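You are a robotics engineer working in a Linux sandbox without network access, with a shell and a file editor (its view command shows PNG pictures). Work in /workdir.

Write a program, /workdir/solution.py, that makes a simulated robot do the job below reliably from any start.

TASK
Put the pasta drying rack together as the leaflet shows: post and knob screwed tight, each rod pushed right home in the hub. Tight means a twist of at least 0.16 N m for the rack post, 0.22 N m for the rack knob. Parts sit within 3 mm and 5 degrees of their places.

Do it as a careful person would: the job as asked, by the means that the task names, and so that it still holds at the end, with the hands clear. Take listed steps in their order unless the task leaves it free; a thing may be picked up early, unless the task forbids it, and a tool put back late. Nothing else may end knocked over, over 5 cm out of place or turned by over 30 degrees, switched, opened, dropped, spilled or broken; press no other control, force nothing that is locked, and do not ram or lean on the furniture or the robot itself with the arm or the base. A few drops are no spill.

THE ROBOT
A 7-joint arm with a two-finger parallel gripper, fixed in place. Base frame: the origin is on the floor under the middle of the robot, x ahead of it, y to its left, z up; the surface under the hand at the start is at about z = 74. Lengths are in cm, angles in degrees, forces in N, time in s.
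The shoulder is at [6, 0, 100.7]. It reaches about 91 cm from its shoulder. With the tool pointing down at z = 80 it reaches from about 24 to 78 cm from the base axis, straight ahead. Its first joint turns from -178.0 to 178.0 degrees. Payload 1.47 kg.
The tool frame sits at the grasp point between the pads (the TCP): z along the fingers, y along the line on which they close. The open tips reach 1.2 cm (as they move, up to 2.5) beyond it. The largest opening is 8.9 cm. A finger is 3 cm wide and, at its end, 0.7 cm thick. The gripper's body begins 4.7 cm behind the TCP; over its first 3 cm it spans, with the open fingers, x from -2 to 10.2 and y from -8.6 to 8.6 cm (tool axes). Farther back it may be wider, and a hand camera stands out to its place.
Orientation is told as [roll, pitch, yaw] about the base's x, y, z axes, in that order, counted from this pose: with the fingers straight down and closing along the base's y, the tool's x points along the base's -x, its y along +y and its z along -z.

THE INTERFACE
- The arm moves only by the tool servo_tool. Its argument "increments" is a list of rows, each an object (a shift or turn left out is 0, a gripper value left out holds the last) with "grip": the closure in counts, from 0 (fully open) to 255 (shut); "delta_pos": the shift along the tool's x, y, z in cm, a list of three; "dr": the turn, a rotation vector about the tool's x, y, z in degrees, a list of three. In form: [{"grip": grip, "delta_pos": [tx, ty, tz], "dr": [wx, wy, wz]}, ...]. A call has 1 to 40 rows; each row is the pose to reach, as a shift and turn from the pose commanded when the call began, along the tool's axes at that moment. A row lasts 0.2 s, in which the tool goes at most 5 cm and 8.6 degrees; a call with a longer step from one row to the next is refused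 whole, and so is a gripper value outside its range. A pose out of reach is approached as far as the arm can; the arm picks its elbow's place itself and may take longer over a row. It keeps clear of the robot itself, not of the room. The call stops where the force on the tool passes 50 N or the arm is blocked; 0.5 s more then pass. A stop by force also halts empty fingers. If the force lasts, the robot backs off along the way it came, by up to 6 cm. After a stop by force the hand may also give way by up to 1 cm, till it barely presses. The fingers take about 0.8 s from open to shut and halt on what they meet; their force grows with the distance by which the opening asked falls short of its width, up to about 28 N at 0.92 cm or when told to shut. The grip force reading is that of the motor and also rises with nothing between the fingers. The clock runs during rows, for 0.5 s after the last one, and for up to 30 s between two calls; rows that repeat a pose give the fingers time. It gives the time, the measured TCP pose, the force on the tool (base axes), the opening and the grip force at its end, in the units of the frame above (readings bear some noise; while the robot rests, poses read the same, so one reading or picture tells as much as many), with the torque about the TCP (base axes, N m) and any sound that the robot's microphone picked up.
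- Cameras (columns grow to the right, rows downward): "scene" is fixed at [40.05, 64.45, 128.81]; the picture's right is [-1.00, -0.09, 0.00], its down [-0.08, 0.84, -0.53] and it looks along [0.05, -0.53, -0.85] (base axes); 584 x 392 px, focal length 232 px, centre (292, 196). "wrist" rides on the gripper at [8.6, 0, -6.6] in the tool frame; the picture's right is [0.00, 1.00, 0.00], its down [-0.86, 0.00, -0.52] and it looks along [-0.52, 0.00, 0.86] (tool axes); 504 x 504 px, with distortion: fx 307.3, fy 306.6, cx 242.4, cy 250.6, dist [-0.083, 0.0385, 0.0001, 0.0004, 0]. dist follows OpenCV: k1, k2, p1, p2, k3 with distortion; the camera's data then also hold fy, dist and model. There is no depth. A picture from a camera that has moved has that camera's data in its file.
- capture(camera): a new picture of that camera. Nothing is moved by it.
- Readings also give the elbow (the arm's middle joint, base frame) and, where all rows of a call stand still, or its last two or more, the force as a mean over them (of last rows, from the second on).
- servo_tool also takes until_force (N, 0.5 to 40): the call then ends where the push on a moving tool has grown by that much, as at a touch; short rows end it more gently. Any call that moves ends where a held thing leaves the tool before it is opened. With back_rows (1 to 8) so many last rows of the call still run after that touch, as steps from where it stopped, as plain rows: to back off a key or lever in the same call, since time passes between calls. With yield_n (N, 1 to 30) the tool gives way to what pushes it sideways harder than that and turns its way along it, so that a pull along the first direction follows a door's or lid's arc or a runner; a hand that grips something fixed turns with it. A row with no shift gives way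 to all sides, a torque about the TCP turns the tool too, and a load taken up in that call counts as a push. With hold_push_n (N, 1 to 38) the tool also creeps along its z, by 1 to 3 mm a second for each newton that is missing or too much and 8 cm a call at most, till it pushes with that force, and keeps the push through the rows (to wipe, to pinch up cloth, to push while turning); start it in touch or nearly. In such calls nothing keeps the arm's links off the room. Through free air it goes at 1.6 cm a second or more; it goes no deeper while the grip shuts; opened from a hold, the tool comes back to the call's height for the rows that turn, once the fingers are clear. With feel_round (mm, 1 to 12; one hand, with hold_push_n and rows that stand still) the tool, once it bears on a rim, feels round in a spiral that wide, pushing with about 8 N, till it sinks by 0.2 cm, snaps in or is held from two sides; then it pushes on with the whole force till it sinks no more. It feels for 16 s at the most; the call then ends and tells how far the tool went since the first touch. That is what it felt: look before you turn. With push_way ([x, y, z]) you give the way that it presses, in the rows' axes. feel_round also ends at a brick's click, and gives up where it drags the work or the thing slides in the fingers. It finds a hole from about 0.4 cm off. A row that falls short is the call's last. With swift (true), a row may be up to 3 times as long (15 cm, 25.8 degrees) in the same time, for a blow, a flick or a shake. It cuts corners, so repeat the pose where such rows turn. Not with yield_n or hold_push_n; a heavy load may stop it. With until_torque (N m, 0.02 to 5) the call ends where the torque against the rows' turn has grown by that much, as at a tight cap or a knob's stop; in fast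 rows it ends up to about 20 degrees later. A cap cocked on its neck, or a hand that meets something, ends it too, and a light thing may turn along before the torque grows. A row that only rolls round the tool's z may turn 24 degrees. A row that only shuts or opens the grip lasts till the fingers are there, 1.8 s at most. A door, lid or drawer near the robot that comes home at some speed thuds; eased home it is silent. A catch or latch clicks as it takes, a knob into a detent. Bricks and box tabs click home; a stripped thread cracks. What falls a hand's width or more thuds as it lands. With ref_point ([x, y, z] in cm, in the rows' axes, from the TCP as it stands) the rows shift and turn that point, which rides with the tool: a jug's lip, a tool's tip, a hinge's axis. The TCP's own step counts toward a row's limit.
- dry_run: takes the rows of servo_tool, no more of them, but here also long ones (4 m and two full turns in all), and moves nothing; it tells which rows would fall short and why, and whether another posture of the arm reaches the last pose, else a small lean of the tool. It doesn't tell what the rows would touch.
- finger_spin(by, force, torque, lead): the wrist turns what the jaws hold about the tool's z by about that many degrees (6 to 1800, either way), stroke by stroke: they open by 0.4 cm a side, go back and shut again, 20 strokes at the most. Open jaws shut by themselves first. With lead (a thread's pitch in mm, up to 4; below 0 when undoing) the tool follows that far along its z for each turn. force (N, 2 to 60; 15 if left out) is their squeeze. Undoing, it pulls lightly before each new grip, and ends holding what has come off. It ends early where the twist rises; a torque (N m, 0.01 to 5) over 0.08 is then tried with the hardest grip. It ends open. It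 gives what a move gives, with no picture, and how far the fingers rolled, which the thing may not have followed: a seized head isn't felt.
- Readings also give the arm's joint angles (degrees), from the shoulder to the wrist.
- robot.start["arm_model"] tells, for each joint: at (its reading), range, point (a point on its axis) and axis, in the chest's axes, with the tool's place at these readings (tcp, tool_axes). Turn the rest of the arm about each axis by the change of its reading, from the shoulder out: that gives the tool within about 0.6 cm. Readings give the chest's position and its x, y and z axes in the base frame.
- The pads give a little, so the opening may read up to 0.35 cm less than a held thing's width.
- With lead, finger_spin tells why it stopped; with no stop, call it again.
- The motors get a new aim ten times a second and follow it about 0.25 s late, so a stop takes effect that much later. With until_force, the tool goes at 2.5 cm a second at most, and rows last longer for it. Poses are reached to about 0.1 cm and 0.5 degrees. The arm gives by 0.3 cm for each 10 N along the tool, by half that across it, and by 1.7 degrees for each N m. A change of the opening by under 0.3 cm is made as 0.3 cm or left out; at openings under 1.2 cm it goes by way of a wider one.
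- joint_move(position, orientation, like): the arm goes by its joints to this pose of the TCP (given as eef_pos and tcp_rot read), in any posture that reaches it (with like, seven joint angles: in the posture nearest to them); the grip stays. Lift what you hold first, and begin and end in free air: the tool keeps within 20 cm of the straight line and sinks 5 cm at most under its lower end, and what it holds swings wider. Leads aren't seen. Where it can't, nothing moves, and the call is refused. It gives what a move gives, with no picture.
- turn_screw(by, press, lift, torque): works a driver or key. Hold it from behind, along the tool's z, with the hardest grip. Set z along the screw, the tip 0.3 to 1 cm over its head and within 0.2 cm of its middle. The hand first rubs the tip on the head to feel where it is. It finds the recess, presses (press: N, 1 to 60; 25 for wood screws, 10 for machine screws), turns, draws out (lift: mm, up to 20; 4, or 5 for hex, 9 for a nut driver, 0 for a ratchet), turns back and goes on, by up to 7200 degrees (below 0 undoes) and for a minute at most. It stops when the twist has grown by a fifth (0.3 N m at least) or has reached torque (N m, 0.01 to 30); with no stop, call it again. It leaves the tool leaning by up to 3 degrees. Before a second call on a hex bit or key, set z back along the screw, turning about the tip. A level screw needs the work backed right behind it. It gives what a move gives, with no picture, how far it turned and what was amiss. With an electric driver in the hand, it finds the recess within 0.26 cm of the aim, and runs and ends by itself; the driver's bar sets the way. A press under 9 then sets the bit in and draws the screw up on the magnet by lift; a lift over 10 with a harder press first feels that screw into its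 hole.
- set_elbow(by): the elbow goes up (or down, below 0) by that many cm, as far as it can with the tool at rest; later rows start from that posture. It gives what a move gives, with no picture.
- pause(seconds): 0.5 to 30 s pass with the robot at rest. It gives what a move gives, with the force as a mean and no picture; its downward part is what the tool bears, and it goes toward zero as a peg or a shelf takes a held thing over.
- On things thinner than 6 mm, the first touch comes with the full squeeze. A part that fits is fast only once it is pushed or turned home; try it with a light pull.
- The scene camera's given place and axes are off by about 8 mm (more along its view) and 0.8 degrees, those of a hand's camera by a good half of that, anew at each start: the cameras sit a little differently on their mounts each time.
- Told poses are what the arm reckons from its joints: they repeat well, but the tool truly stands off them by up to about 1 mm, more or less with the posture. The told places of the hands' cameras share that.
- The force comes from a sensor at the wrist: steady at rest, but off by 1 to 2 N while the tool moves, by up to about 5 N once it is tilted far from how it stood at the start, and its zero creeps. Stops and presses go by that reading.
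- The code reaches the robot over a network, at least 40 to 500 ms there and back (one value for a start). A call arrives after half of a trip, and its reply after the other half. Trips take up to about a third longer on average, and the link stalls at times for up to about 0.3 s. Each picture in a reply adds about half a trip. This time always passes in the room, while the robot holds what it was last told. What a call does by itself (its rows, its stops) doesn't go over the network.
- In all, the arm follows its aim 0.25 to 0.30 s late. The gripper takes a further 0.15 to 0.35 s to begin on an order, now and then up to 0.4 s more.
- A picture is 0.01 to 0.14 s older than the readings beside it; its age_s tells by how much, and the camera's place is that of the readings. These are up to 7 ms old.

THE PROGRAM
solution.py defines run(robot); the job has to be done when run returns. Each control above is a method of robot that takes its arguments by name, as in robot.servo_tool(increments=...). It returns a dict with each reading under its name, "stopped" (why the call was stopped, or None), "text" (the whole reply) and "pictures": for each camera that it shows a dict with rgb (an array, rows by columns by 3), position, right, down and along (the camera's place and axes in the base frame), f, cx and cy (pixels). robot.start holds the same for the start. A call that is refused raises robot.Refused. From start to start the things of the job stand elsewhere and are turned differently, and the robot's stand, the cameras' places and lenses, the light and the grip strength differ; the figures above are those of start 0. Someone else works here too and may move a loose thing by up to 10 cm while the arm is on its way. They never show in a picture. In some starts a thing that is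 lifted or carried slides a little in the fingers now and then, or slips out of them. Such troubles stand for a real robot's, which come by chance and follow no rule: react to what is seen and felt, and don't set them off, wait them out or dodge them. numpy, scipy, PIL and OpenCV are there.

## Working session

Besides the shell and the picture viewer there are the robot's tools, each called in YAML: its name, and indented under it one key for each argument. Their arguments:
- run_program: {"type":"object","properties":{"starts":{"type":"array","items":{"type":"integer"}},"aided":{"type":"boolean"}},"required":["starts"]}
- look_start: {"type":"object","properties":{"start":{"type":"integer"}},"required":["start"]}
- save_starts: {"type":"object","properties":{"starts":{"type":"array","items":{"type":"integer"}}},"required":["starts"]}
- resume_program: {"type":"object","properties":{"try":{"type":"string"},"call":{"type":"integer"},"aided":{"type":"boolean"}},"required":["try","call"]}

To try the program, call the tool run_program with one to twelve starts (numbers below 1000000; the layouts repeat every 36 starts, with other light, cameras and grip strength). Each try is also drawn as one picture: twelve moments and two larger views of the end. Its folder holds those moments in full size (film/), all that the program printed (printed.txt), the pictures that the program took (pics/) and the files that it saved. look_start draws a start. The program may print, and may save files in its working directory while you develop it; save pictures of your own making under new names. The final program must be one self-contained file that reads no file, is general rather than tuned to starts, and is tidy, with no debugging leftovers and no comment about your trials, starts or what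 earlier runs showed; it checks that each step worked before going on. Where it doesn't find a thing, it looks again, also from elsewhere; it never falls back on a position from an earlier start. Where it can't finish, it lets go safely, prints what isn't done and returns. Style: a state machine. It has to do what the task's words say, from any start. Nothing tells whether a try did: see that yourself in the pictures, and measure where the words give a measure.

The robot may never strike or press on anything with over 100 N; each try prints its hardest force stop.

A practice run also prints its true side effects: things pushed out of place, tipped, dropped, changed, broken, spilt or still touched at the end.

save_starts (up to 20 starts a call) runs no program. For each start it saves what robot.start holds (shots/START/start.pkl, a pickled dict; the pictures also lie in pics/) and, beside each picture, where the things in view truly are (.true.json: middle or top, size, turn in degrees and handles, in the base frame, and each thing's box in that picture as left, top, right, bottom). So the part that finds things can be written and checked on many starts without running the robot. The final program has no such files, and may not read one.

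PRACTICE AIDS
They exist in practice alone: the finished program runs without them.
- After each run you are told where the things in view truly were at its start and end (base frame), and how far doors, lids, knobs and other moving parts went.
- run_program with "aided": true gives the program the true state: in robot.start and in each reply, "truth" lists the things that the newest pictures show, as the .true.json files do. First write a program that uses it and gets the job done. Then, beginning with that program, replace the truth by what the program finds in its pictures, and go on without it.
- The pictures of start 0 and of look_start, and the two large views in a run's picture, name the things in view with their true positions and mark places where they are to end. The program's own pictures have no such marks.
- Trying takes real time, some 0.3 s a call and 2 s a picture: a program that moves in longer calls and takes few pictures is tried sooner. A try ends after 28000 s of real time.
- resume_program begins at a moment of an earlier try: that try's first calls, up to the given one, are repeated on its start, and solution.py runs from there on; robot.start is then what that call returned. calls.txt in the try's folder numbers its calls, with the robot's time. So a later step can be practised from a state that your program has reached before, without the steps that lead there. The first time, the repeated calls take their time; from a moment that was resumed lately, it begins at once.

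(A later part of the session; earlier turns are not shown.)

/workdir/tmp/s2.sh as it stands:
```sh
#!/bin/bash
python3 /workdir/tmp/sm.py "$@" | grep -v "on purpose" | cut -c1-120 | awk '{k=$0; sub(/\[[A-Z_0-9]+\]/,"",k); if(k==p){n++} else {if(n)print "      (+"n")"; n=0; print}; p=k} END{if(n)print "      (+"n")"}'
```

run_program:
  starts: [33,34,35,5,7,8,14,16,21,23]
  aided: true

```text
start 33: the program ran to its end; ended at 875 s after 393 calls; force stops 0; side effects: none; picture: runs/026_start33/film.png
truly, at the start (base frame, cm): marble foot middle [50.5, 8.2, 76.5], turned -24.0 degrees; rack hub middle [50.8, -29.0, 77.1], turned -177.0 degrees; drying rod middle [52.6, 47.8, 76.6], turned 117.0 degrees; drying rod middle [54.4, 44.2, 76.6], turned 117.0 degrees; drying rod middle [56.2, 40.7, 76.6], turned 117.0 degrees; drying rod middle [58.0, 37.1, 76.6], turned 117.0 degrees; drying rod middle [59.8, 33.5, 76.6], turned 117.0 degrees; drying rod middle [61.7, 30.0, 76.6], turned 117.0 degrees; rack post middle [67.2, -20.5, 76.4], turned 129.0 degrees; rack knob middle [38.4, -17.9, 75.8], turned -88.0 degrees; rod board middle [57.1, 39.0, 75.3], turned -63.0 degrees
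truly, at the end (base frame, cm): marble foot middle [50.5, 8.2, 76.5], turned -24.0 degrees; rack hub middle [50.5, 8.2, 97.8], turned -132.0 degrees; drying rod middle [47.5, 17.7, 96.6], turned -154.0 degrees; drying rod middle [57.2, 15.5, 96.6], turned 146.0 degrees; drying rod middle [60.1, 6.0, 96.6], turned 86.0 degrees; drying rod middle [40.8, 10.4, 96.6], turned -94.0 degrees; drying rod middle [43.8, 0.9, 96.6], turned -34.0 degrees; drying rod middle [53.3, -1.3, 96.6], turned 19.0 degrees; rack post middle [50.5, 8.2, 89.4], turned 64.0 degrees; rack knob middle [50.5, 8.2, 101.8], turned -50.0 degrees
                                                                                                                                                                                                                                                                                                                                                                                                                                                                                                                                                                                                                                                                                                                                                                                                                                                                                                                                                                                                                                                                                                                                                                                                                                                                                                                                                                                                                                                                                                                                                                                                                                                                                                                                                                                                                                              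                                                                                                                                                                                                                                                                                                                                                                                                                                                                                                                                                                                                                                                                                                          
END setbacks 2 stack 3 rods 6 t=875 cpu=56

start 34: the program ran to its end; ended at 1105 s after 505 calls; force stops 0; side effects: none; picture: runs/026_start34/film.png
truly, at the start (base frame, cm): marble foot middle [55.2, 10.4, 76.5], turned -25.0 degrees; rack hub middle [51.4, -19.1, 77.1], turned 67.0 degrees; drying rod middle [43.5, 51.2, 76.6], turned 122.0 degrees; drying rod middle [45.6, 47.8, 76.6], turned 122.0 degrees; drying rod middle [47.7, 44.4, 76.6], turned 122.0 degrees; drying rod middle [49.8, 41.0, 76.6], turned 122.0 degrees; drying rod middle [51.9, 37.6, 76.6], turned 122.0 degrees; drying rod middle [54.0, 34.2, 76.6], turned 122.0 degrees; rack post middle [62.7, -7.8, 75.5], turned 40.0 degrees; rack knob middle [42.0, -6.9, 75.8], turned 93.0 degrees; rod board middle [48.7, 42.8, 75.3], turned -58.0 degrees
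truly, at the end (base frame, cm): marble foot middle [55.2, 10.4, 76.5], turned -25.0 degrees; rack hub middle [55.2, 10.4, 97.8], turned 37.0 degrees; drying rod middle [54.0, 20.2, 96.6], turned -165.0 degrees; drying rod middle [63.2, 16.3, 96.6], turned 135.0 degrees; drying rod middle [46.0, 14.2, 96.6], turned -103.0 degrees; drying rod middle [47.2, 4.5, 96.7], turned -35.0 degrees; drying rod middle [64.3, 6.4, 96.6], turned 75.0 degrees; drying rod middle [56.3, 0.5, 96.6], turned 15.0 degrees; rack post middle [55.2, 10.4, 89.4], turned 26.0 degrees; rack knob middle [55.2, 10.4, 101.8], turned -155.0 degrees
                                                                                                                                                                                                                                                                                                                                                                                                                                                                                                                                                                                                                                                                                                                                                                                                                                                                                                                                                                                                                                                                                                                                                                                                                                                                                                                                                                                                                                                                                                                                                                                                                                                                                                                                                                                                                                           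                                                                                                                                                                                                                                                                                                                                                                                                                                                                                                                                                                                                                                                                                                            
END setbacks 4 stack 3 rods 6 t=1105 cpu=84

start 35: the program ran to its end; ended at 1201 s after 568 calls; force stops 0; side effects: none; picture: runs/026_start35/film.png
truly, at the start (base frame, cm): marble foot middle [49.5, 10.4, 76.5], turned 18.0 degrees; rack hub middle [51.9, -11.6, 76.8], turned 121.0 degrees; drying rod middle [55.6, 52.8, 76.6], turned 85.0 degrees; drying rod middle [55.3, 48.8, 76.6], turned 85.0 degrees; drying rod middle [55.0, 44.8, 76.6], turned 85.0 degrees; drying rod middle [54.6, 40.8, 76.6], turned 85.0 degrees; drying rod middle [54.3, 36.9, 76.6], turned 85.0 degrees; drying rod middle [54.0, 32.9, 76.6], turned 85.0 degrees; rack post middle [71.5, -19.0, 75.9], turned 55.0 degrees; rack knob middle [41.0, -15.4, 76.7], turned 28.0 degrees
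truly, at the end (base frame, cm): marble foot middle [49.5, 10.4, 76.5], turned 18.0 degrees; rack hub middle [49.5, 10.4, 97.8], turned -110.0 degrees; drying rod middle [59.3, 12.1, 96.6], turned 109.0 degrees; drying rod middle [52.8, 19.7, 96.6], turned -28.0 degrees; drying rod middle [43.2, 18.0, 96.7], turned -129.0 degrees; drying rod middle [39.7, 8.7, 96.7], turned -78.0 degrees; drying rod middle [55.9, 2.8, 96.6], turned 49.0 degrees; drying rod middle [46.2, 1.0, 96.6], turned -11.0 degrees; rack post middle [49.5, 10.4, 89.4], turned 16.0 degrees; rack knob middle [49.5, 10.4, 101.8], turned -115.0 degrees
                                                                                                                                                                                                                                                                                                                                                                                                                                                                                                                                                                                                                                                                                                                                                                                                                                                                                                                                                                                                                                                                                                                                                                                                                                                                                                                                                                                                                                                                                                                                                                                                                                                                                                                                                                                                                                          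                                                                                                                                                                                                                                                                                                                                                                                                                                                                                                                                                                                                                                                                                                            
END setbacks 6 stack 3 rods 6 t=1200 cpu=108

start 5: the program ran to its end; ended at 1190 s after 541 calls; force stops 0; side effects: none; picture: runs/026_start5/film.png
truly, at the start (base frame, cm): marble foot middle [63.6, 1.6, 76.5], turned 7.0 degrees; rack hub middle [50.4, -16.3, 77.1], turned 42.0 degrees; drying rod middle [50.8, 50.7, 76.6], turned 85.0 degrees; drying rod middle [50.5, 46.7, 76.6], turned 85.0 degrees; drying rod middle [50.1, 42.8, 76.6], turned 85.0 degrees; drying rod middle [49.8, 38.8, 76.6], turned 85.0 degrees; drying rod middle [49.5, 34.8, 76.6], turned 85.0 degrees; drying rod middle [49.1, 30.8, 76.6], turned 85.0 degrees; rack post middle [64.0, -10.4, 75.5], turned 69.0 degrees; rack knob middle [40.4, -26.7, 76.7], turned 56.0 degrees; hub board middle [51.2, -22.0, 75.9], turned -89.0 degrees
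truly, at the end (base frame, cm): marble foot middle [63.6, 1.6, 76.5], turned 7.0 degrees; rack hub middle [63.5, 1.6, 97.8], turned 60.0 degrees; drying rod middle [53.6, 1.4, 96.7], turned -88.0 degrees; drying rod middle [73.5, 1.6, 96.6], turned 99.0 degrees; drying rod middle [75.9, -0.5, 74.5], turned -28.0 degrees; drying rod middle [58.6, -7.0, 96.6], turned -21.0 degrees; drying rod middle [68.6, -7.0, 96.6], turned 39.0 degrees; rack post middle [63.6, 1.6, 89.4], turned -141.0 degrees; rack knob middle [63.6, 1.6, 101.8], turned 150.0 degrees
                                                                                                                                                                                                                                                                                                                                                                                                                                                                                                                                                                                                                                                                                                                                                                                                                                                                                                                                                                                                                                                                                                                                                                                                                                                                                                                                                                                                                                                                                                                                                                                                                                                                                                                                                                                                                                                                                                             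                                                                                                                                                                                                                                                                                                                                                                                                                                                                                                                                                                                                                                        
END setbacks 12 stack 3 rods 5 t=1190 cpu=130

start 7: the program ran to its end; ended at 1084 s after 468 calls; force stops 0; side effects: none; picture: runs/026_start7/film.png
truly, at the start (base frame, cm): marble foot middle [59.5, 16.1, 76.5], turned 85.0 degrees; rack hub middle [55.2, -17.5, 77.1], turned -30.0 degrees; drying rod middle [48.8, 55.3, 76.6], turned 116.0 degrees; drying rod middle [50.6, 51.7, 76.6], turned 116.0 degrees; drying rod middle [52.4, 48.1, 76.6], turned 116.0 degrees; drying rod middle [54.1, 44.5, 76.6], turned 116.0 degrees; drying rod middle [55.9, 41.0, 76.6], turned 116.0 degrees; drying rod middle [57.7, 37.4, 76.6], turned 116.0 degrees; rack post middle [71.4, -14.0, 75.5], turned -7.0 degrees; rack knob middle [43.2, -13.7, 75.8], turned -109.0 degrees; rod board middle [53.2, 46.4, 75.3], turned -64.0 degrees
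truly, at the end (base frame, cm): marble foot middle [59.5, 16.1, 76.5], turned 86.0 degrees; rack hub middle [59.5, 16.1, 97.8], turned 0.0 degrees; drying rod middle [64.6, 24.7, 96.7], turned 159.0 degrees; drying rod middle [54.7, 24.8, 96.6], turned -143.0 degrees; drying rod middle [49.6, 16.3, 96.7], turned -89.0 degrees; drying rod middle [69.5, 16.0, 96.7], turned 91.0 degrees; drying rod middle [54.5, 7.6, 96.6], turned -22.0 degrees; drying rod middle [64.4, 7.5, 96.6], turned 38.0 degrees; rack post middle [59.5, 16.1, 89.4], turned 171.0 degrees; rack knob middle [59.5, 16.1, 101.8], turned 25.0 degrees
                                                                                                                                                                                                                                                                                                                                                                                                                                                                                                                                                                                                                                                                                                                                                                                                                                                                                                                                                                                                                                                                                                                                                                                                                                                                                                                                                                                                                                                                                                                                                                                                                                                                                                                                                                                                                                              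                                                                                                                                                                                                                                                                                                                                                                                                                                                                                                                                                                                                                                                                                                         
END setbacks 3 stack 3 rods 6 t=1084 cpu=69

start 8: the program ran to its end; ended at 1182 s after 562 calls; force stops 0; side effects: none; picture: runs/026_start8/film.png
truly, at the start (base frame, cm): marble foot middle [59.2, 15.4, 76.5], turned 37.0 degrees; rack hub middle [57.0, -14.4, 77.1], turned 35.0 degrees; drying rod middle [59.7, 56.1, 76.6], turned 65.0 degrees; drying rod middle [58.0, 52.4, 76.6], turned 65.0 degrees; drying rod middle [56.3, 48.8, 76.6], turned 65.0 degrees; drying rod middle [54.6, 45.2, 76.6], turned 65.0 degrees; drying rod middle [52.9, 41.6, 76.6], turned 65.0 degrees; drying rod middle [51.2, 38.0, 76.6], turned 65.0 degrees; rack post middle [76.3, -13.9, 75.5], turned 0.0 degrees; rack knob middle [41.3, -20.3, 75.6], turned -64.0 degrees
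truly, at the end (base frame, cm): marble foot middle [59.2, 15.4, 76.5], turned 37.0 degrees; rack hub middle [59.2, 15.5, 97.8], turned 65.0 degrees; drying rod middle [53.4, 23.5, 96.6], turned 27.0 degrees; drying rod middle [63.4, 24.5, 96.6], turned -33.0 degrees; drying rod middle [69.1, 16.4, 96.6], turned 104.0 degrees; drying rod middle [49.3, 14.5, 96.6], turned -83.0 degrees; drying rod middle [55.1, 6.4, 96.6], turned -16.0 degrees; drying rod middle [64.9, 7.3, 96.6], turned 44.0 degrees; rack post middle [59.2, 15.4, 89.4], turned 119.0 degrees; rack knob middle [59.2, 15.4, 101.8], turned 11.0 degrees
                                                                                                                                                                                                                                                                                                                                                                                                                                                                                                                                                                                                                                                                                                                                                                                                                                                                                                                                                                                                                                                                                                                                                                                                                                                                                                                                                                                                                                                                                                                                                                                                                                                                                                                                                                                                                                              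                                                                                                                                                                                                                                                                                                                                                                                                                                                                                                                                                                                                                                                                                                        
END setbacks 6 stack 3 rods 6 t=1182 cpu=105

start 14: the program ran to its end; ended at 463 s after 197 calls; force stops 0; side effects: wj post on the floor; picture: runs/026_start14/film.png
truly, at the start (base frame, cm): marble foot middle [58.0, 8.6, 76.5], turned -31.0 degrees; rack hub middle [55.2, -23.0, 77.1], turned -90.0 degrees; drying rod middle [49.8, 49.6, 76.6], turned 107.0 degrees; drying rod middle [51.0, 45.8, 76.6], turned 107.0 degrees; drying rod middle [52.2, 42.0, 76.6], turned 107.0 degrees; drying rod middle [53.4, 38.1, 76.6], turned 107.0 degrees; drying rod middle [54.6, 34.3, 76.6], turned 107.0 degrees; drying rod middle [55.8, 30.5, 76.6], turned 107.0 degrees; rack post middle [65.8, -21.5, 76.4], turned -40.0 degrees; rack knob middle [41.1, -11.5, 75.8], turned 132.0 degrees; rod board middle [52.8, 40.1, 75.3], turned -73.0 degrees
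truly, at the end (base frame, cm): marble foot middle [58.0, 8.6, 76.5], turned -31.0 degrees; rack hub middle [55.2, -23.0, 77.1], turned -90.0 degrees; drying rod middle [49.8, 49.6, 76.6], turned 107.0 degrees; drying rod middle [51.0, 45.8, 76.6], turned 107.0 degrees; drying rod middle [52.2, 42.0, 76.6], turned 107.0 degrees; drying rod middle [53.4, 38.1, 76.6], turned 107.0 degrees; drying rod middle [54.6, 34.3, 76.6], turned 107.0 degrees; drying rod middle [55.8, 30.5, 76.6], turned 107.0 degrees; rack post middle [8.2, -99.5, 1.5], turned 30.0 degrees; rack knob middle [41.1, -11.5, 75.8], turned 132.0 degrees
                                                                                                                                                                                                                                                                                                                                                                                                                                                                                                                                                                                                                                                                                                                                                                                                                                                                                                                                                                                                                                                                                                                                                                                                                                                                                                                                                                                                                                                                                                                                                                                                                                                                                                                                                                                                                                         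                                                                                                                                                                                                                                                                                                                                                                                                                                                                                                                                                                                                                                                                                                             
END setbacks 12 stack 0 rods 0 t=463 cpu=118

start 16: the program ran to its end; ended at 1165 s after 557 calls; force stops 0; side effects: none; picture: runs/026_start16/film.png
truly, at the start (base frame, cm): marble foot middle [58.0, 4.0, 76.5], turned -63.0 degrees; rack hub middle [42.5, -31.6, 76.9], turned 176.0 degrees; drying rod middle [60.5, 50.6, 76.6], turned 66.0 degrees; drying rod middle [58.9, 47.0, 76.6], turned 66.0 degrees; drying rod middle [57.2, 43.3, 76.6], turned 66.0 degrees; drying rod middle [55.6, 39.6, 76.6], turned 66.0 degrees; drying rod middle [54.0, 36.0, 76.6], turned 66.0 degrees; drying rod middle [52.4, 32.3, 76.6], turned 66.0 degrees; rack post middle [56.0, -17.5, 76.4], turned -58.0 degrees; rack knob middle [34.0, -23.4, 76.7], turned 16.0 degrees
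truly, at the end (base frame, cm): marble foot middle [58.0, 4.0, 76.5], turned -63.0 degrees; rack hub middle [58.0, 4.0, 97.8], turned -104.0 degrees; drying rod middle [50.9, 10.9, 96.7], turned -121.0 degrees; drying rod middle [48.5, 1.2, 96.6], turned 98.0 degrees; drying rod middle [65.1, -3.0, 96.6], turned 55.0 degrees; drying rod middle [58.2, -11.8, 74.5], turned 39.0 degrees; drying rod middle [60.3, 13.6, 96.6], turned 167.0 degrees; drying rod middle [55.6, -5.7, 96.6], turned -6.0 degrees; rack post middle [58.0, 4.0, 89.4], turned 136.0 degrees; rack knob middle [58.0, 4.0, 101.8], turned 49.0 degrees; hub board middle [46.9, -23.0, 75.9], turned -83.0 degrees; pasta rack leaflet middle [81.6, 0.6, 87.3], turned -89.0 degrees
                                                                                                                                                                                                                                                                                                                                                                                                                                                                                                                                                                                                                                                                                                                                                                                                                                                                                                                                                                                                                                                                                                                                                                                                                                                                                                                                                                                                                                                                                                                                                                                                                                                                                                               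                                                                                                                                                                                                                                                                                                                                                                                                                                                                                                                                                                                                                                                                                                                                                                                                                                      
END setbacks 12 stack 3 rods 5 t=1165 cpu=152

start 21: the program ran to its end; ended at 1444 s after 693 calls; force stops 0; side effects: none; picture: runs/026_start21/film.png
truly, at the start (base frame, cm): marble foot middle [44.8, 9.4, 76.5], turned 61.0 degrees; rack hub middle [45.4, -9.3, 77.1], turned 64.0 degrees; drying rod middle [41.5, 57.9, 76.6], turned 116.0 degrees; drying rod middle [43.2, 54.3, 76.6], turned 116.0 degrees; drying rod middle [45.0, 50.7, 76.6], turned 116.0 degrees; drying rod middle [46.7, 47.1, 76.6], turned 116.0 degrees; drying rod middle [48.4, 43.4, 76.6], turned 116.0 degrees; drying rod middle [50.1, 39.8, 76.6], turned 116.0 degrees; rack post middle [55.6, -9.0, 76.4], turned -71.0 degrees; rack knob middle [37.6, -22.7, 75.8], turned -91.0 degrees; rod board middle [45.8, 48.9, 75.3], turned -64.0 degrees
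truly, at the end (base frame, cm): marble foot middle [50.8, 14.8, 76.5], turned 58.0 degrees; rack hub middle [50.8, 14.8, 97.8], turned -41.0 degrees; drying rod middle [52.7, 24.5, 96.6], turned 177.0 degrees; drying rod middle [43.4, 21.4, 96.6], turned -123.0 degrees; drying rod middle [60.2, 18.0, 96.6], turned 117.0 degrees; drying rod middle [41.5, 11.4, 96.6], turned 108.0 degrees; drying rod middle [58.2, 8.2, 96.6], turned 57.0 degrees; drying rod middle [48.8, 5.1, 96.6], turned -3.0 degrees; rack post middle [50.8, 14.8, 89.4], turned -26.0 degrees; rack knob middle [50.8, 14.8, 101.8], turned -59.0 degrees
                                                                                                                                                                                                                                                                                                                                                                                                                                                                                                                                                                                                                                                                                                                                                                                                                                                                                                                                                                                                                                                                                                                                                                                                                                                                                                                                                                                                                                                                                                                                                                                                                                                                                                                                                                                                                                           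                                                                                                                                                                                                                                                                                                                                                                                                                                                                                                                                                                                                                                                                                                           
END setbacks 8 stack 3 rods 6 t=1443 cpu=121

start 23: the program ran to its end; ended at 1221 s after 557 calls; force stops 0; side effects: none; picture: runs/026_start23/film.png
truly, at the start (base frame, cm): marble foot middle [52.8, -2.1, 76.5], turned 170.0 degrees; rack hub middle [45.7, -31.1, 77.1], turned 153.0 degrees; drying rod middle [38.6, 39.0, 76.6], turned 74.0 degrees; drying rod middle [37.5, 35.2, 76.6], turned 74.0 degrees; drying rod middle [36.5, 31.3, 76.6], turned 74.0 degrees; drying rod middle [35.4, 27.5, 76.6], turned 74.0 degrees; drying rod middle [34.3, 23.6, 76.6], turned 74.0 degrees; drying rod middle [33.2, 19.8, 76.6], turned 74.0 degrees; rack post middle [57.7, -18.4, 75.5], turned 53.0 degrees; rack knob middle [28.6, -37.8, 75.8], turned -122.0 degrees; hub board middle [38.2, -25.2, 75.9], turned -89.0 degrees; pasta rack leaflet middle [74.5, 4.6, 87.3], turned -89.0 degrees
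truly, at the end (base frame, cm): marble foot middle [52.8, -2.1, 76.5], turned 170.0 degrees; rack hub middle [52.8, -2.1, 97.8], turned -155.0 degrees; drying rod middle [44.6, 3.5, 96.6], turned -116.0 degrees; drying rod middle [61.0, -7.7, 96.6], turned 64.0 degrees; drying rod middle [43.8, -6.1, 96.6], turned -58.0 degrees; drying rod middle [61.8, 2.2, 96.6], turned 125.0 degrees; drying rod middle [52.1, -12.0, 96.6], turned 5.0 degrees; drying rod middle [53.6, 7.8, 96.6], turned 167.0 degrees; rack post middle [52.8, -2.1, 89.4], turned -54.0 degrees; rack knob middle [52.8, -2.1, 101.8], turned 91.0 degrees; pasta rack leaflet middle [74.5, 4.6, 87.3], turned -89.0 degrees
                                                                                                                                                                                                                                                                                                                                                                                                                                                                                                                                                                                                                                                                                                                                                                                                                                                                                                                                                                                                                                                                                                                                                                                                                                                                                                                                                                                                                                                                                                                                                                                                                                                                                                                                                                        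                                                                                                                                                                                                                                                                                                                                                                                                                                                                                                                                                                                                                                                                                                                                                                              
END setbacks 12 stack 3 rods 6 t=1221 cpu=96
```

```bash
cd /workdir && ls && tmp/s2.sh 026 2>&1 | head -200
```

```text
pics
runs
shots
solution.py
src
start0
tmp
026_start5 ['END setbacks 12 stack 3 rods 5 t=1190 cpu=130'] 
  [MOUNT112] DROP knob [ 42.51 -26.3   83.26]
  [LOCATE131] plan aside grip [-1.56  0.    3.27] lean -40 open 5.0 cost 0.5 0.2 1.5 [-42
  [MOUNT257] pushed rod short 0.79 x2
  [MOUNT295] DROP rod [ 77.54   1.43 100.08]
  [MOUNT327] DROP rod [74.98  2.84 89.94]
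  [LOCATE425] no place to look from is reached
      (+1)
  [LOCATE454] no loose rod is found
  [LOCATE468] no place to look from is reached
      (+1)
  [LOCATE496] no loose rod is found
  [LOCATE510] no place to look from is reached
      (+2)
  Not done: 1 rods aren't in the hub
026_start7 ['END setbacks 3 stack 3 rods 6 t=1084 cpu=69'] DONE
  [LOCATE98] plan aside grip [1.64 0.   0.96] lean 115 open 5.0 cost 1.2 2.7 0.2 [ -78  
  [PICK106] the knob isn't where it was seen
  [LOCATE126] plan aside grip [1.64 0.   0.96] lean 115 open 5.0 cost 1.2 2.5 0.2 [ -72  
  [LOCATE150] plan aside grip [1.38 0.   4.14] lean 40 open 5.0 cost 1.1 2.8 1.2 [ 32  11
  [MOUNT253] pushed rod short 1.12
  [MOUNT364] DROP rod [54.62 48.12 84.84]
  [MOUNT395] DROP rod [66.2  30.09 98.08]
026_start8 ['END setbacks 6 stack 3 rods 6 t=1182 cpu=105'] DONE
  [MOUNT85] DROP hub [ 59.16  15.53 106.52]
  [LOCATE105] plan aside grip [-1.95  0.    3.01] lean -55 open 5.0 cost 0.7 1.4 2.0 [-40
  [MOUNT143] posture [ 8.  8. -1. 86.  0. 86. -8.] -> [-33.9, 21.5, -0.3, 104.3, 0.4, 55.2, -0.5]
  [MOUNT143] the knob has left the fingers
  [LOCATE159] plan aside grip [1.18 0.   3.37] lean 25 open 5.0 cost 0.3 0.7 1.1 [-17  24
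  [MOUNT195] DROP knob [ 58.78  12.42 106.64]
  [LOCATE215] plan aside grip [-1.3   0.    3.41] lean -55 open 5.0 cost 0.6 0.6 2.2 [ -9
  [PUT_AS232] the knob has left the fingers
  [LOCATE249] plan aside grip [-1.56  0.    3.27] lean -40 open 4.2 cost 1.1 0.4 1.6 [-40
  [MOUNT404] DROP rod [65.35 34.88 92.23]
  [MOUNT483] DROP rod [ 51.36  33.94 101.49]
026_start14 ['END setbacks 12 stack 0 rods 0 t=463 cpu=118'] 
  [MOUNT35] DROP post [ 67.65 -25.71 105.48]
  [LOCATE55] no loose post is found
      (+10)
  Not done: the post isn't on the rack, the hub isn't on the rack, the knob isn't on the rack, the post isn't tight, the
026_start16 ['END setbacks 12 stack 3 rods 5 t=1165 cpu=152'] 
  [MOUNT34] DROP post [ 58.73 -25.96  85.67]
  [MOUNT119] DROP hub [ 58.13   3.92 106.44]
  [MOUNT244] DROP rod [ 66.81  -5.61 112.65]
  [MOUNT303] DROP rod [ 67.88  -5.83 103.35]
  [INSPEC399] a rod isn't seen in its hole
  [LOCATE421] no way is found to take hold of the rod
      (+6)
  Not done: 1 rods aren't in the hub
026_start21 ['END setbacks 8 stack 3 rods 6 t=1443 cpu=121'] DONE
  [CALIBR12] the views of the foot don't agree
  [LOCATE46] no loose post is found
  [MOUNT72] the post has left the fingers
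  [MOUNT102] pushed post short 1.24 x8
  [MOUNT203] DROP hub [ 49.83   8.83 107.79]
  [MOUNT265] load moved [ 0.1  -0.05 -0.16] 3.5 deg
  [MOUNT265] the knob isn't seen clearly in the fingers
  [MOUNT442] DROP rod [56.2  38.22 92.51]
  [MOUNT474] DROP rod [40.44 23.95 99.82]
  [MOUNT533] load moved [0.04 0.01 1.15] 4.2 deg
  [MOUNT533] pushed rod short 2.77 x14
  [MOUNT533] the rod doesn't go into its seat
026_start23 ['END setbacks 12 stack 3 rods 6 t=1221 cpu=96'] 
  [LOCATE101] plan aside grip [1.64 0.   0.96] lean 115 open 5.0 cost 1.2 2.5 0.2 [ -3  5
  [PICK109] the knob isn't where it was seen
  [LOCATE129] plan aside grip [-1.78  0.    3.15] lean -70 open 5.0 cost 0.5 0.1 4.0 [-76
  [MOUNT234] DROP rod [35.73 19.72 83.16]
  [MOUNT337] DROP rod [41.4   5.73 99.98]
  [PUSH_H436] PUSH_HOME call 436 t=970 cpu=69
  [PUSH_H450] PUSH_HOME call 450 t=999 cpu=72
  [PUSH_H464] PUSH_HOME call 464 t=1028 cpu=75
  [PUSH_H478] PUSH_HOME call 478 t=1057 cpu=78
  [PUSH_H492] PUSH_HOME call 492 t=1085 cpu=81
  [PUSH_H506] PUSH_HOME call 506 t=1114 cpu=84
  [PUSH_H520] PUSH_HOME call 520 t=1142 cpu=87
  [PUSH_H534] PUSH_HOME call 534 t=1171 cpu=90
  [PUSH_H548] PUSH_HOME call 548 t=1200 cpu=93
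  Not done: 0 rods aren't in the hub
026_start33 ['END setbacks 2 stack 3 rods 6 t=875 cpu=56'] DONE
  [MOUNT179] DROP rod [ 51.33   3.85 112.56]
  [MOUNT217] DROP rod [ 46.58  21.69 105.91]
026_start34 ['END setbacks 4 stack 3 rods 6 t=1105 cpu=84'] DONE
  [MOUNT35] DROP post [55.17 10.39 93.9 ]
  [MOUNT95] DROP hub [ 54.87   8.59 106.86]
  [LOCATE115] plan aside grip [-0.19  0.    1.14] lean -130 open 8.9 cost 2.0 0.1 0.9 [  
  [LOCATE134] plan aside grip [-1.12  0.    5.34] lean -55 open 5.4 cost 1.2 0.2 1.8 [-67
  [LOCATE180] plan aside grip [1.64 0.   0.96] lean 115 open 5.0 cost 1.2 2.8 0.3 [ -68  
  [PUT_AS199] load moved [-0.83  0.01  0.77] 10.6 deg
  [LOCATE206] plan aside grip [1.18 0.   3.37] lean 25 open 5.0 cost 0.3 0.8 1.1 [ -67   
  [MOUNT381] DROP rod [54.58 39.11 86.25]
  [MOUNT412] DROP rod [53.14 40.63 81.76]
026_start35 ['END setbacks 6 stack 3 rods 6 t=1200 cpu=108'] DONE
  [MOUNT33] DROP post [61.82 -8.96 87.63]
  [PICK109] the hub isn't seen between the fingers
  [MOUNT143] DROP hub [51.79 -1.35 96.22]
  [LOCATE162] plan aside grip [0.26 0.   0.61] lean -130 open 8.9 cost 2.9 0.3 1.2 [  3  
  [LOCATE183] plan aside grip [-1.12  0.    5.34] lean -55 open 5.4 cost 1.3 0.6 2.3 [-65
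  [MOUNT244] DROP knob [ 48.04   4.48 107.41]
  [LOCATE264] plan aside grip [-1.3   0.    3.41] lean -55 open 5.0 cost 0.3 0.1 2.0 [-21
  [MOUNT438] DROP rod [63.08 12.95 99.78]
  [MOUNT494] DROP rod [63.67 15.65 98.67]
```

```bash
cd /workdir && wc -l src/[a-h]_*.py && cat src/g_job.py
```

```text
  183 src/a_geom.py
  173 src/b_things.py
  229 src/c_see.py
  201 src/d_survey.py
  163 src/e_arm.py
  223 src/f_plan.py
  470 src/g_job.py
 1642 total


class State(Enum):
    SURVEY = auto()
    CALIBRATE = auto()
    TAKE_STOCK = auto()
    DRAW_FOOT_NEAR = auto()
    LOCATE = auto()
    PICK = auto()
    PUT_ASIDE = auto()
    MOUNT = auto()
    TIGHTEN = auto()
    FIND_HOLES = auto()
    INSPECT = auto()
    PUSH_HOME = auto()
    RECOVER = auto()
    GIVE_UP = auto()
    END = auto()


PUSHES = {POST: 4.0, HUB: 6.5, KNOB: 3.5, ROD: 3.5}
# Twists (N m): the one aimed at, then the least that will do; and the grips for screwing.
TWISTS = {POST: (0.28, 0.2), KNOB: (0.3, 0.25)}
SCREW_GRIPS = {POST: grip_at(17.5, 1.5, 0, 0.75, slack=1.2),
               KNOB: grip_at(2.5, 1.7, 0, 1.15, slack=1.2, hover=3.2)}
THREAD_PITCH, STROKE, MOST_STROKES = 1.25, 180, 20
SEARCH = [np.zeros(3), *heading(np.arange(0, 360, 90)) * 0.13, np.zeros(3), *heading(np.arange(22, 360, 45)) * 0.25]
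STATIONS = ((50, 46), (58, 22), (62, -2), (58, -27), (38, -25), (37, 12))
FOOT_REACH = 63.5
AS_GRIPPED = [0.08, 0.03, 0.06, 0.2, 0.6, 0.2]
SLID = [0.6, 0.04, 0.6, 0.3, 6.0, 0.3]
MOST_SETBACKS = 25


class Job:
    def __init__(self, robot):
        self.arm = Arm(robot)
        self.scene = Scene(self.arm.kinematics.shoulder)
        self.planner = Planner(self.arm.kinematics, self.scene)
        self.foot_known = self.holes_known = False
        self.tight = set()
        self.surveys = self.setbacks = 0
        self.setbacks_at = Counter()
        self.overview_views = []
        self.plan = self.part = self.hole = self.source = None
        self.mounting = False

    def run(self):
        state = State.SURVEY
        while state is not State.END:
            state = self.step(state)

    def step(self, state):
        progress = len(self.scene.rack()) + len(self.tight)
        self.planner.unrest = np.clip(self.setbacks_at[progress] - 1, 0, 2)
        try:
            return getattr(self, state.name.lower())()
        except Setback as setback:
            print(f"{state.name}: {setback}")
            self.setbacks += 1
            self.setbacks_at[progress] += 1
            if state is State.GIVE_UP:
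                return State.END
            return State.RECOVER if self.setbacks < MOST_SETBACKS else State.GIVE_UP

    def wanted(self):
        """The part that is to go on next, if any."""
        for shape in (POST, HUB, KNOB):
            if shape not in self.scene.stack:
                return shape
        return ROD if len(self.scene.filled) < 6 else None

    def next_state(self):
        stack = self.scene.stack
        if self.too_far() > 0 and not stack:
            return State.DRAW_FOOT_NEAR
        if stack and stack[-1] in TWISTS and stack[-1] not in self.tight:
            return State.TIGHTEN
        if self.wanted() is ROD and not self.holes_known:
            return State.FIND_HOLES
        return State.LOCATE if self.wanted() else State.INSPECT

    def too_far(self):
        return norm((self.scene.foot.pose.p - self.arm.kinematics.shoulder)[:2]) - FOOT_REACH

    # Looking

    def look_round(self, target, distance, slant, count, unknown=()):
        """Views of a point, from those places that the arm can get to."""
        views, bodies = [], [*self.scene.bodies(), *unknown]
        if self.arm.gap < WIDE_OPEN - 0.3:
            self.arm.open(WIDE_OPEN)
        for pose, posture in self.planner.vantages(target, distance, slant, count, bodies):
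            with suppress(NoWay):
                self.arm.travel(pose, posture, bodies)
                views.append(self.arm.look())
        if not views:
            raise NoWay("no place to look from is reached")
        return views

    def around(self, thing, but=None):
        """The bodies that may hide part of a thing."""
        return [body for body in self.scene.bodies(but) if isinstance(body, (Thing, Leaflet))
                and norm(body.middle - thing.middle) > 1.5]

    def on_rack(self, thing, views, slack=0.5):
        """A part of the rack as the views show it, or None if it isn't there."""
        spread = [0.15, 0.15, slack, 1.5, 1.5, 0.1] if thing.shape is ROD else [0.15, 0.15, slack, 0.3, 0.3, 0.1]
        seen = track(thing, views, spread, thing.pose.R, 10, self.around(thing))
        return seen if seen.support > FAIR and norm(seen.middle - thing.middle) < MEETS[thing.shape] + 0.3 else None

    def confirm_on_rack(self, thing, views):
        """Like on_rack, but a part that the views don't show is looked for from other sides."""
        return self.on_rack(thing, views) or self.on_rack(thing, self.look_round(thing.middle, 32, 35, 2))

    def read_rack(self, views):
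        """Find out which parts the rack bears; one may have come off, or have fallen into its place."""
        scene, stack = self.scene, self.scene.stack
        scene.loose = []
        while stack and not scene.filled and not self.on_rack(scene.home(stack[-1]), views):
            self.tight.discard(stack.pop())
        if KNOB in stack:
            scene.filled = {hole for hole in range(6) if self.on_rack(scene.hanging(hole), views)}
        elif self.on_rack(scene.left(self.wanted()), views):
            stack.append(self.wanted())
        self.holes_known = bool(scene.filled)

    def check_rack(self, view):
        """Make sure that the rack, as far as it shows, still stands where it was measured."""
        held = [self.arm.held()] if self.arm.load else []
        parts = [self.scene.foot, *(self.scene.home(shape) for shape in self.scene.stack if shape is not KNOB)]
        fits = [fit(part, [view], ON_TABLE, reach=10, bodies=self.around(part) + held) for part in parts]
        stayed = [seen.support > 0.4 and norm(seen.pose.p - part.pose.p) < 0.5
                  for part, seen in zip(parts, fits) if seen.pose is not part.pose]
        if stayed and not any(stayed):
            self.foot_known = False
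            raise Setback("the rack isn't where it was")

    def check_load(self, view):
        """Measure how the held part sits in the fingers."""
        tool, rack = view.tool, self.scene.rack()
        guess = self.arm.load.carried(tool)
        seen = fit(guess, [view], AS_GRIPPED, tool.R, 6, rack)
        for turn in (0, 15, -15, 30, -30, 45, -45):
            if seen.support < (FAIR if turn else 0.85):
                turned = Thing(guess.shape, guess.pose.turned(rotation(tool.y * turn), tool([0, 0, 1.5])))
                slid = track(turned, [view], SLID, tool.R, 20, rack)
                seen = slid if slid.support > (GOOD if turn else seen.support + 0.05) else seen
        if seen.support < FAIR:
            raise Setback(f"the {guess.shape.name} isn't seen clearly in the fingers")
        self.arm.load = seen.carried(tool.inverse())
        if norm(seen.middle - guess.middle) > 2 or angle_between(seen.pose.z, guess.pose.z) > 15:
            raise Setback(f"the {guess.shape.name} has slid too far in the fingers")

    def check_rack_and_load(self):
        view = self.arm.look()
        self.check_rack(view)
        self.check_load(view)

    # Handling

    def go_to(self, stop):
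        self.arm.travel(stop.hover, stop.posture, self.scene.bodies())

    def tool_for(self, place):
        """The tool pose, turned as little as can be, that puts the held part in a place."""
        held = self.arm.held().pose
        return self.arm.pose.turned(swing(held.z, place.pose.z), held.p).shifted(place.pose.p - held.p)

    def close_in(self, stop, seen):
        """From its waiting pose, bring the open hand round a thing as it has just been seen."""
        old, new = stop.thing.pose, seen.pose
        tool = stop.tool.turned(swing(old.z, new.z), old.p).shifted(new.p - old.p)
        near = tool.shifted(-0.65 * norm(stop.hover.p - stop.tool.p) * tool.z)
        if self.arm.follow(self.arm.pose.steps_to(near, 0.5, 2.0) + near.steps_to(tool, 0.3, 2.0), until_force=6):
            if norm(self.arm.pose.p - tool.p) > 0.25:
                raise Setback(f"the fingers met something on their way to the {seen.shape.name}")

    def grasp(self, grip, seen):
        arm = self.arm
        arm.shut()
        if abs(arm.gap - grip.width + 0.1) > 0.3:
            raise Setback(f"the fingers shut to {arm.gap:.1f} cm, which isn't the {seen.shape.name}")
        load = seen.pose
        load = (arm.pose.inverse() @ load).turned(swing(arm.pose.R.T @ load.z, arm.pose.R.T @ load.z * [1, 0, 1]))
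        arm.load, arm.width = Thing(seen.shape, load.shifted([0, -load.p[1], 0])), arm.gap

    def back_off(self, distance=HOVER):
        self.arm.glide(self.arm.pose.shifted(-distance * self.arm.pose.z))

    def let_go(self):
        self.arm.open(min(WIDE_OPEN, self.arm.gap + 1.4))
        self.back_off()

    def push_in(self, place):
        """Push the held part along its axis into a place; tells how far short of it it stays."""
        arm, way, shape = self.arm, place.pose.z, place.shape

        def short():
            return (arm.held().pose.p - place.pose.p) @ way - RESTS[shape]

        for _ in range(6):
            before = short()
            arm.feel(arm.pose.shifted(-way * (before + 0.4)), PUSHES[shape], 0.1)
            if short() < 0.1 or short() > before - 0.06:
                break
        return short()

    def seat(self, place):
        """Bring the held part into its place, feeling round for it if it doesn't go in at once."""
        arm, shape, way = self.arm, place.shape, place.pose.z
        entry, highest = min(MEETS[shape] - RESTS[shape], 1.2), 0
        self.check_rack_and_load()
        for offset in SEARCH:
            before = way * (MEETS[shape] + 0.6) + place.pose.R @ offset
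            arm.glide(self.tool_for(place).shifted(before), 1.0)
            self.check_rack_and_load()
            arm.glide(self.tool_for(place).shifted(before), 1.0)
            short = self.push_in(place)
            highest = max(highest, short)
            if short < 0.25 * entry or short < min(0.6 * entry, highest - 0.6 * entry):
                return
            arm.glide(arm.pose.shifted(way * (MEETS[shape] + 0.6 - RESTS[shape] - short)), 0.4)
        raise Setback(f"the {shape.name} doesn't go into its seat")

    def screw(self, grip, twist, lowest):
        """Turn the part between the open fingers, stroke by stroke; tells whether it took the twist."""
        arm, middle = self.arm, self.arm.pose
        arm.roll(-STROKE / 2)
        for _ in range(MOST_STROKES):
            lead = THREAD_PITCH if arm.pose.p[2] > lowest else 0.1
            reason = arm.call("finger_spin", by=STROKE, force=28, torque=twist, lead=lead)["stopped"]
            if arm.gap < grip.opening - 0.3:
                arm.open(grip.opening)
            turned = (bearing(middle.R.T @ arm.pose.x) + 135) % 360 - 135
            if reason:
                arm.roll(-turned)
                return "torque asked for" in reason
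            arm.roll(-turned - STROKE / 2)
        arm.roll(STROKE / 2)
        return False

    def set_down(self):
        """Lower the held part till it rests, and let go of it."""
        arm = self.arm
        arm.feel(arm.pose.shifted(UP * (TABLE - 0.3 - arm.held().lowest())), 3.0, 0.2)
        self.scene.loose.append(arm.held())
        self.let_go()

    # States

    def survey(self):
        """Find everything on the table; each new survey looks from other places."""
        arm, scene = self.arm, self.scene
        unknown = [] if scene.foot else [Box(Pose(), (44, -60, TABLE), (110, 70, TABLE + Leaflet.HEIGHT))]
        aside = heading(115 * self.surveys) * 7 * (self.surveys > 0)
        self.surveys += 1
        views = self.overview_views = []
        for x, y in STATIONS[::1 if arm.pose.p[1] > 5 else -1]:
            with suppress(NoWay):
                views += self.look_round(np.array([x, y, TABLE]) + aside, 52, 0, 1, unknown)
        measured = scene.foot
        if not (views and scene.read_surroundings(views)):
            raise Setback("the foot isn't found")
        self.foot_known = self.foot_known and norm(scene.foot.pose.p - measured.pose.p) < 0.25
        if self.foot_known:
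            scene.foot = measured
        self.read_rack(views)
        return State.TAKE_STOCK if self.foot_known else State.CALIBRATE

    def calibrate(self):
        """Measure the foot's place and, while it is bare, the way the camera sits on the hand."""
        scene, bare = self.scene, not self.scene.stack
        views = self.look_round(scene.foot.middle, 22 if bare else 40, 28, 4) + self.overview_views
        foot, error = scene.foot, self.arm.camera.error
        for reach in (12, 3):
            foot = fit(foot, views, ON_TABLE, reach=reach, bodies=self.around(foot), calibrate=bare)
        if foot.support < GOOD - 0.1 * self.planner.unrest:
            self.arm.camera.error = error
            raise Setback("the views of the foot don't agree")
        scene.read_surroundings(self.overview_views)
        scene.foot, self.foot_known = foot, True
        return State.TAKE_STOCK

    def take_stock(self):
        """Find the parts that are still loose."""
        self.scene.read_parts(self.overview_views)
        return self.next_state()

    def draw_foot_near(self):
        """Slide a foot that stands out of reach a little nearer, by its stud."""
        arm, scene, foot = self.arm, self.scene, self.scene.foot
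        way = unit((arm.kinematics.shoulder - foot.pose.p) * [1, 1, 0])
        grip = grip_at(4.2, 0.4, 0, 0.45)
        tool = Pose(foot.pose(grip.pose.p), tool_axes(bearing(way) + 90, 0))
        hover = tool.shifted(UP * HOVER + way * 2)
        postures, strain = arm.kinematics.postures([hover])
        if not np.isfinite(strain[0]):
            raise Setback("the foot is out of reach")
        stop = Stop(0, foot, tool, hover, postures[0])
        arm.open(grip.opening)
        self.go_to(stop)
        self.check_rack(arm.look())
        self.close_in(stop, foot)
        arm.shut()
        arm.glide(arm.pose.shifted(way * min(self.too_far() + 1.2, 4.9)), 0.2)
        self.let_go()
        return State.SURVEY

    def locate(self):
        """Look closely at the next part and plan how to move it."""
        scene, shape = self.scene, self.wanted()
        found = [thing for thing in scene.loose if thing.shape is shape]
        if not found:
            raise Setback(f"no loose {shape.name} is found")
        for guess in sorted(found, key=lambda thing: (thing.support < FAIR, norm(thing.middle - scene.foot.middle))):
            views = self.look_round(guess.middle, 19 + 0.3 * shape.length, 38, 2 + (shape is KNOB))
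            part = identify(guess, views, self.around(guess))
            if part.support < FAIR or part.lowest() < TABLE - 0.5:
                raise Setback(f"the {shape.name} isn't where it was seen")
            scene.loose[scene.loose.index(guess)] = self.part = part.settled()
            empty = [hole for hole in range(6) if hole not in scene.filled]
            self.hole = max(empty, key=lambda hole: norm(scene.home(ROD, hole).middle - part.middle))
            self.plan, self.mounting = self.planner.next_move(self.part, scene.home(shape, self.hole))
            if self.plan:
                return State.PICK
        raise Setback(f"no way is found to take hold of the {shape.name}")

    def pick(self):
        arm, (grip, pick, _) = self.arm, self.plan
        arm.open(grip.opening)
        self.go_to(pick)
        seen = track(pick.thing, [arm.look()], [1, 1, 0.08, 0.7, 0.7, 5], bodies=self.around(pick.thing))
        if seen.support < FAIR:
            raise Setback(f"the {seen.shape.name} isn't where it was seen")
        self.scene.loose.remove(self.part)
        self.scene.loose.append(seen)
        if norm(seen.middle - pick.thing.middle) > 0.5 or angle_between(seen.pose.z, pick.thing.pose.z) > 5:
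            return State.LOCATE
        self.close_in(pick, seen)
        if fit(seen, [arm.look()], [0.1, 0.1, 0.05, 0.5, 0.5, 1], reach=8, bodies=self.around(seen)).support < POOR:
            raise Setback(f"the {seen.shape.name} isn't seen between the fingers")
        self.grasp(grip, seen)
        self.scene.loose.remove(seen)
        self.source = Stop(0, seen, arm.pose, arm.pose.shifted(lift_from_table(seen)), arm.q)
        arm.glide(self.source.hover, 0.7)
        self.check_load(arm.look())
        return State.MOUNT if self.mounting else State.PUT_ASIDE

    def put_aside(self):
        """Lay the held part on the bare table in a way that makes it easier to take."""
        arm, place = self.arm, self.plan[2]
        self.go_to(place)
        self.check_load(arm.look())
        arm.glide(self.tool_for(place.thing).shifted(UP * 1.5))
        self.set_down()
        return State.LOCATE

    def mount(self):
        """Put the held part on the rack."""
        arm, scene, place = self.arm, self.scene, self.plan[2].thing
        shape = place.shape
        self.go_to(self.plan[2])
        try:
            self.seat(place)
        except Setback:
            arm.glide(arm.pose.shifted(3 * place.pose.z), 0.7)
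            raise
        self.let_go()
        if shape is ROD:
            scene.filled.add(self.hole)
        else:
            scene.stack.append(shape)
        if not self.confirm_on_rack(scene.left(shape, self.hole), [arm.look()]):
            raise Setback(f"the {shape.name} isn't seen on the rack")
        return self.next_state()

    def tighten(self):
        arm, scene = self.arm, self.scene
        shape = scene.stack[-1]
        grip, home, loose = SCREW_GRIPS[shape], scene.home(shape), scene.left(shape)
        stop = self.planner.stop(grip, [(loose, 0)], self.around(home), lift=lambda _: UP)
        if not np.isfinite(stop.cost):
            raise Setback(f"the top of the {shape.name} is out of reach")
        arm.open(grip.opening)
        self.go_to(stop)
        self.check_rack(arm.look())
        self.close_in(stop, loose)
        took = any(self.screw(grip, twist, stop.tool.p[2] - RESTS[shape] - 0.3) for twist in TWISTS[shape])
        self.back_off(grip.hover)
        seen = self.on_rack(home, self.look_round(home.pose(UP * shape.length), 26, 50, 2))
        if not (took and seen and seen.pose.p[2] - home.pose.p[2] < 0.25):
            raise Setback(f"the {shape.name} isn't screwed tight")
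        self.tight.add(shape)
        return self.next_state()

    def find_holes(self):
        scene = self.scene
        hub = scene.home(HUB)
        views = self.look_round(hub.middle, 19, 48, 3)
        seen = self.on_rack(hub, views, 0.15)
        turn, clearness = hole_bearing(seen or hub, views, self.around(hub))
        if not seen or clearness < 0.15:
            raise Setback("the hub's holes aren't seen clearly")
        scene.hole_bearing += (turn - scene.hole_bearing + 30) % 60 - 30
        self.holes_known = True
        return self.next_state()

    def inspect(self):
        """Look the finished rack over."""
        scene = self.scene
        views = self.look_round(scene.home(HUB).middle, 30, 20, 3)
        for hole in range(6):
            home = scene.hanging(hole)
            self.part, self.hole = self.on_rack(home, views), hole
            if not self.part:
                raise Setback("a rod isn't seen in its hole")
            if norm(self.part.pose.p - home.pose.p) < 0.6:
                self.part = fit(home, views, [0.03, 0.15, 0.5, 1.5, 0.2, 0.1], home.pose.R, 10, self.around(home))
            if (self.part.pose.p - home.pose.p) @ home.pose.z > 0.15:
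                return State.PUSH_HOME
        print("The rack is put together.")
        return State.END

    def push_home(self):
        """Take hold of a rod that stands out of its hole and push it right in."""
        arm, rod, home = self.arm, self.part, self.scene.home(ROD, self.hole)
        stops = [(self.planner.stop(grip, [(rod, 0)], self.around(rod), limit=20), grip)
                 for grip in grips(ROD, MOUNTING_LEANS[ROD])[:40]]
        stop, grip = min(stops, key=lambda pair: pair[0].cost + pair[1].cost)
        if not np.isfinite(stop.cost):
            raise Setback("a rod that stands out is out of reach")
        arm.open(grip.opening)
        self.go_to(stop)
        self.close_in(stop, rod)
        arm.shut()
        arm.feel(arm.pose.shifted(rod.pose.z * ((home.pose.p - rod.pose.p) @ rod.pose.z - 0.4)), 3.5)
        self.let_go()
        self.setbacks += 1
        return State.INSPECT if self.setbacks < MOST_SETBACKS else State.GIVE_UP

    def recover(self):
        """Put what is held back where it was taken from, and get the hand clear."""
        arm, source = self.arm, self.source
        if arm.load:
            level = source.hover.turned(swing(arm.load.carried(source.hover).pose.z, source.thing.pose.z))
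            postures, strain = arm.kinematics.inverse([level, source.hover], [source.posture] * 2)
            k = 0 if np.isfinite(strain[0]) else 1
            arm.travel((level, source.hover)[k], postures[k], self.scene.bodies())
            self.set_down()
        else:
            self.let_go()
        return State.SURVEY

    def give_up(self):
        """Tell what isn't done, set down what is held and get the hand clear."""
        scene = self.scene
        missing = [f"the {shape.name} isn't on the rack" for shape in (POST, HUB, KNOB) if shape not in scene.stack]
        missing += [f"the {shape.name} isn't tight" for shape in TWISTS if shape not in self.tight]
        print("Not done:", ", ".join([*missing, f"{6 - len(scene.filled)} rods aren't in the hub"]))
        try:
            self.recover()
        except Setback:
            if self.arm.load:
                self.set_down()
        return State.END


def run(robot):
    Job(robot).run()
```

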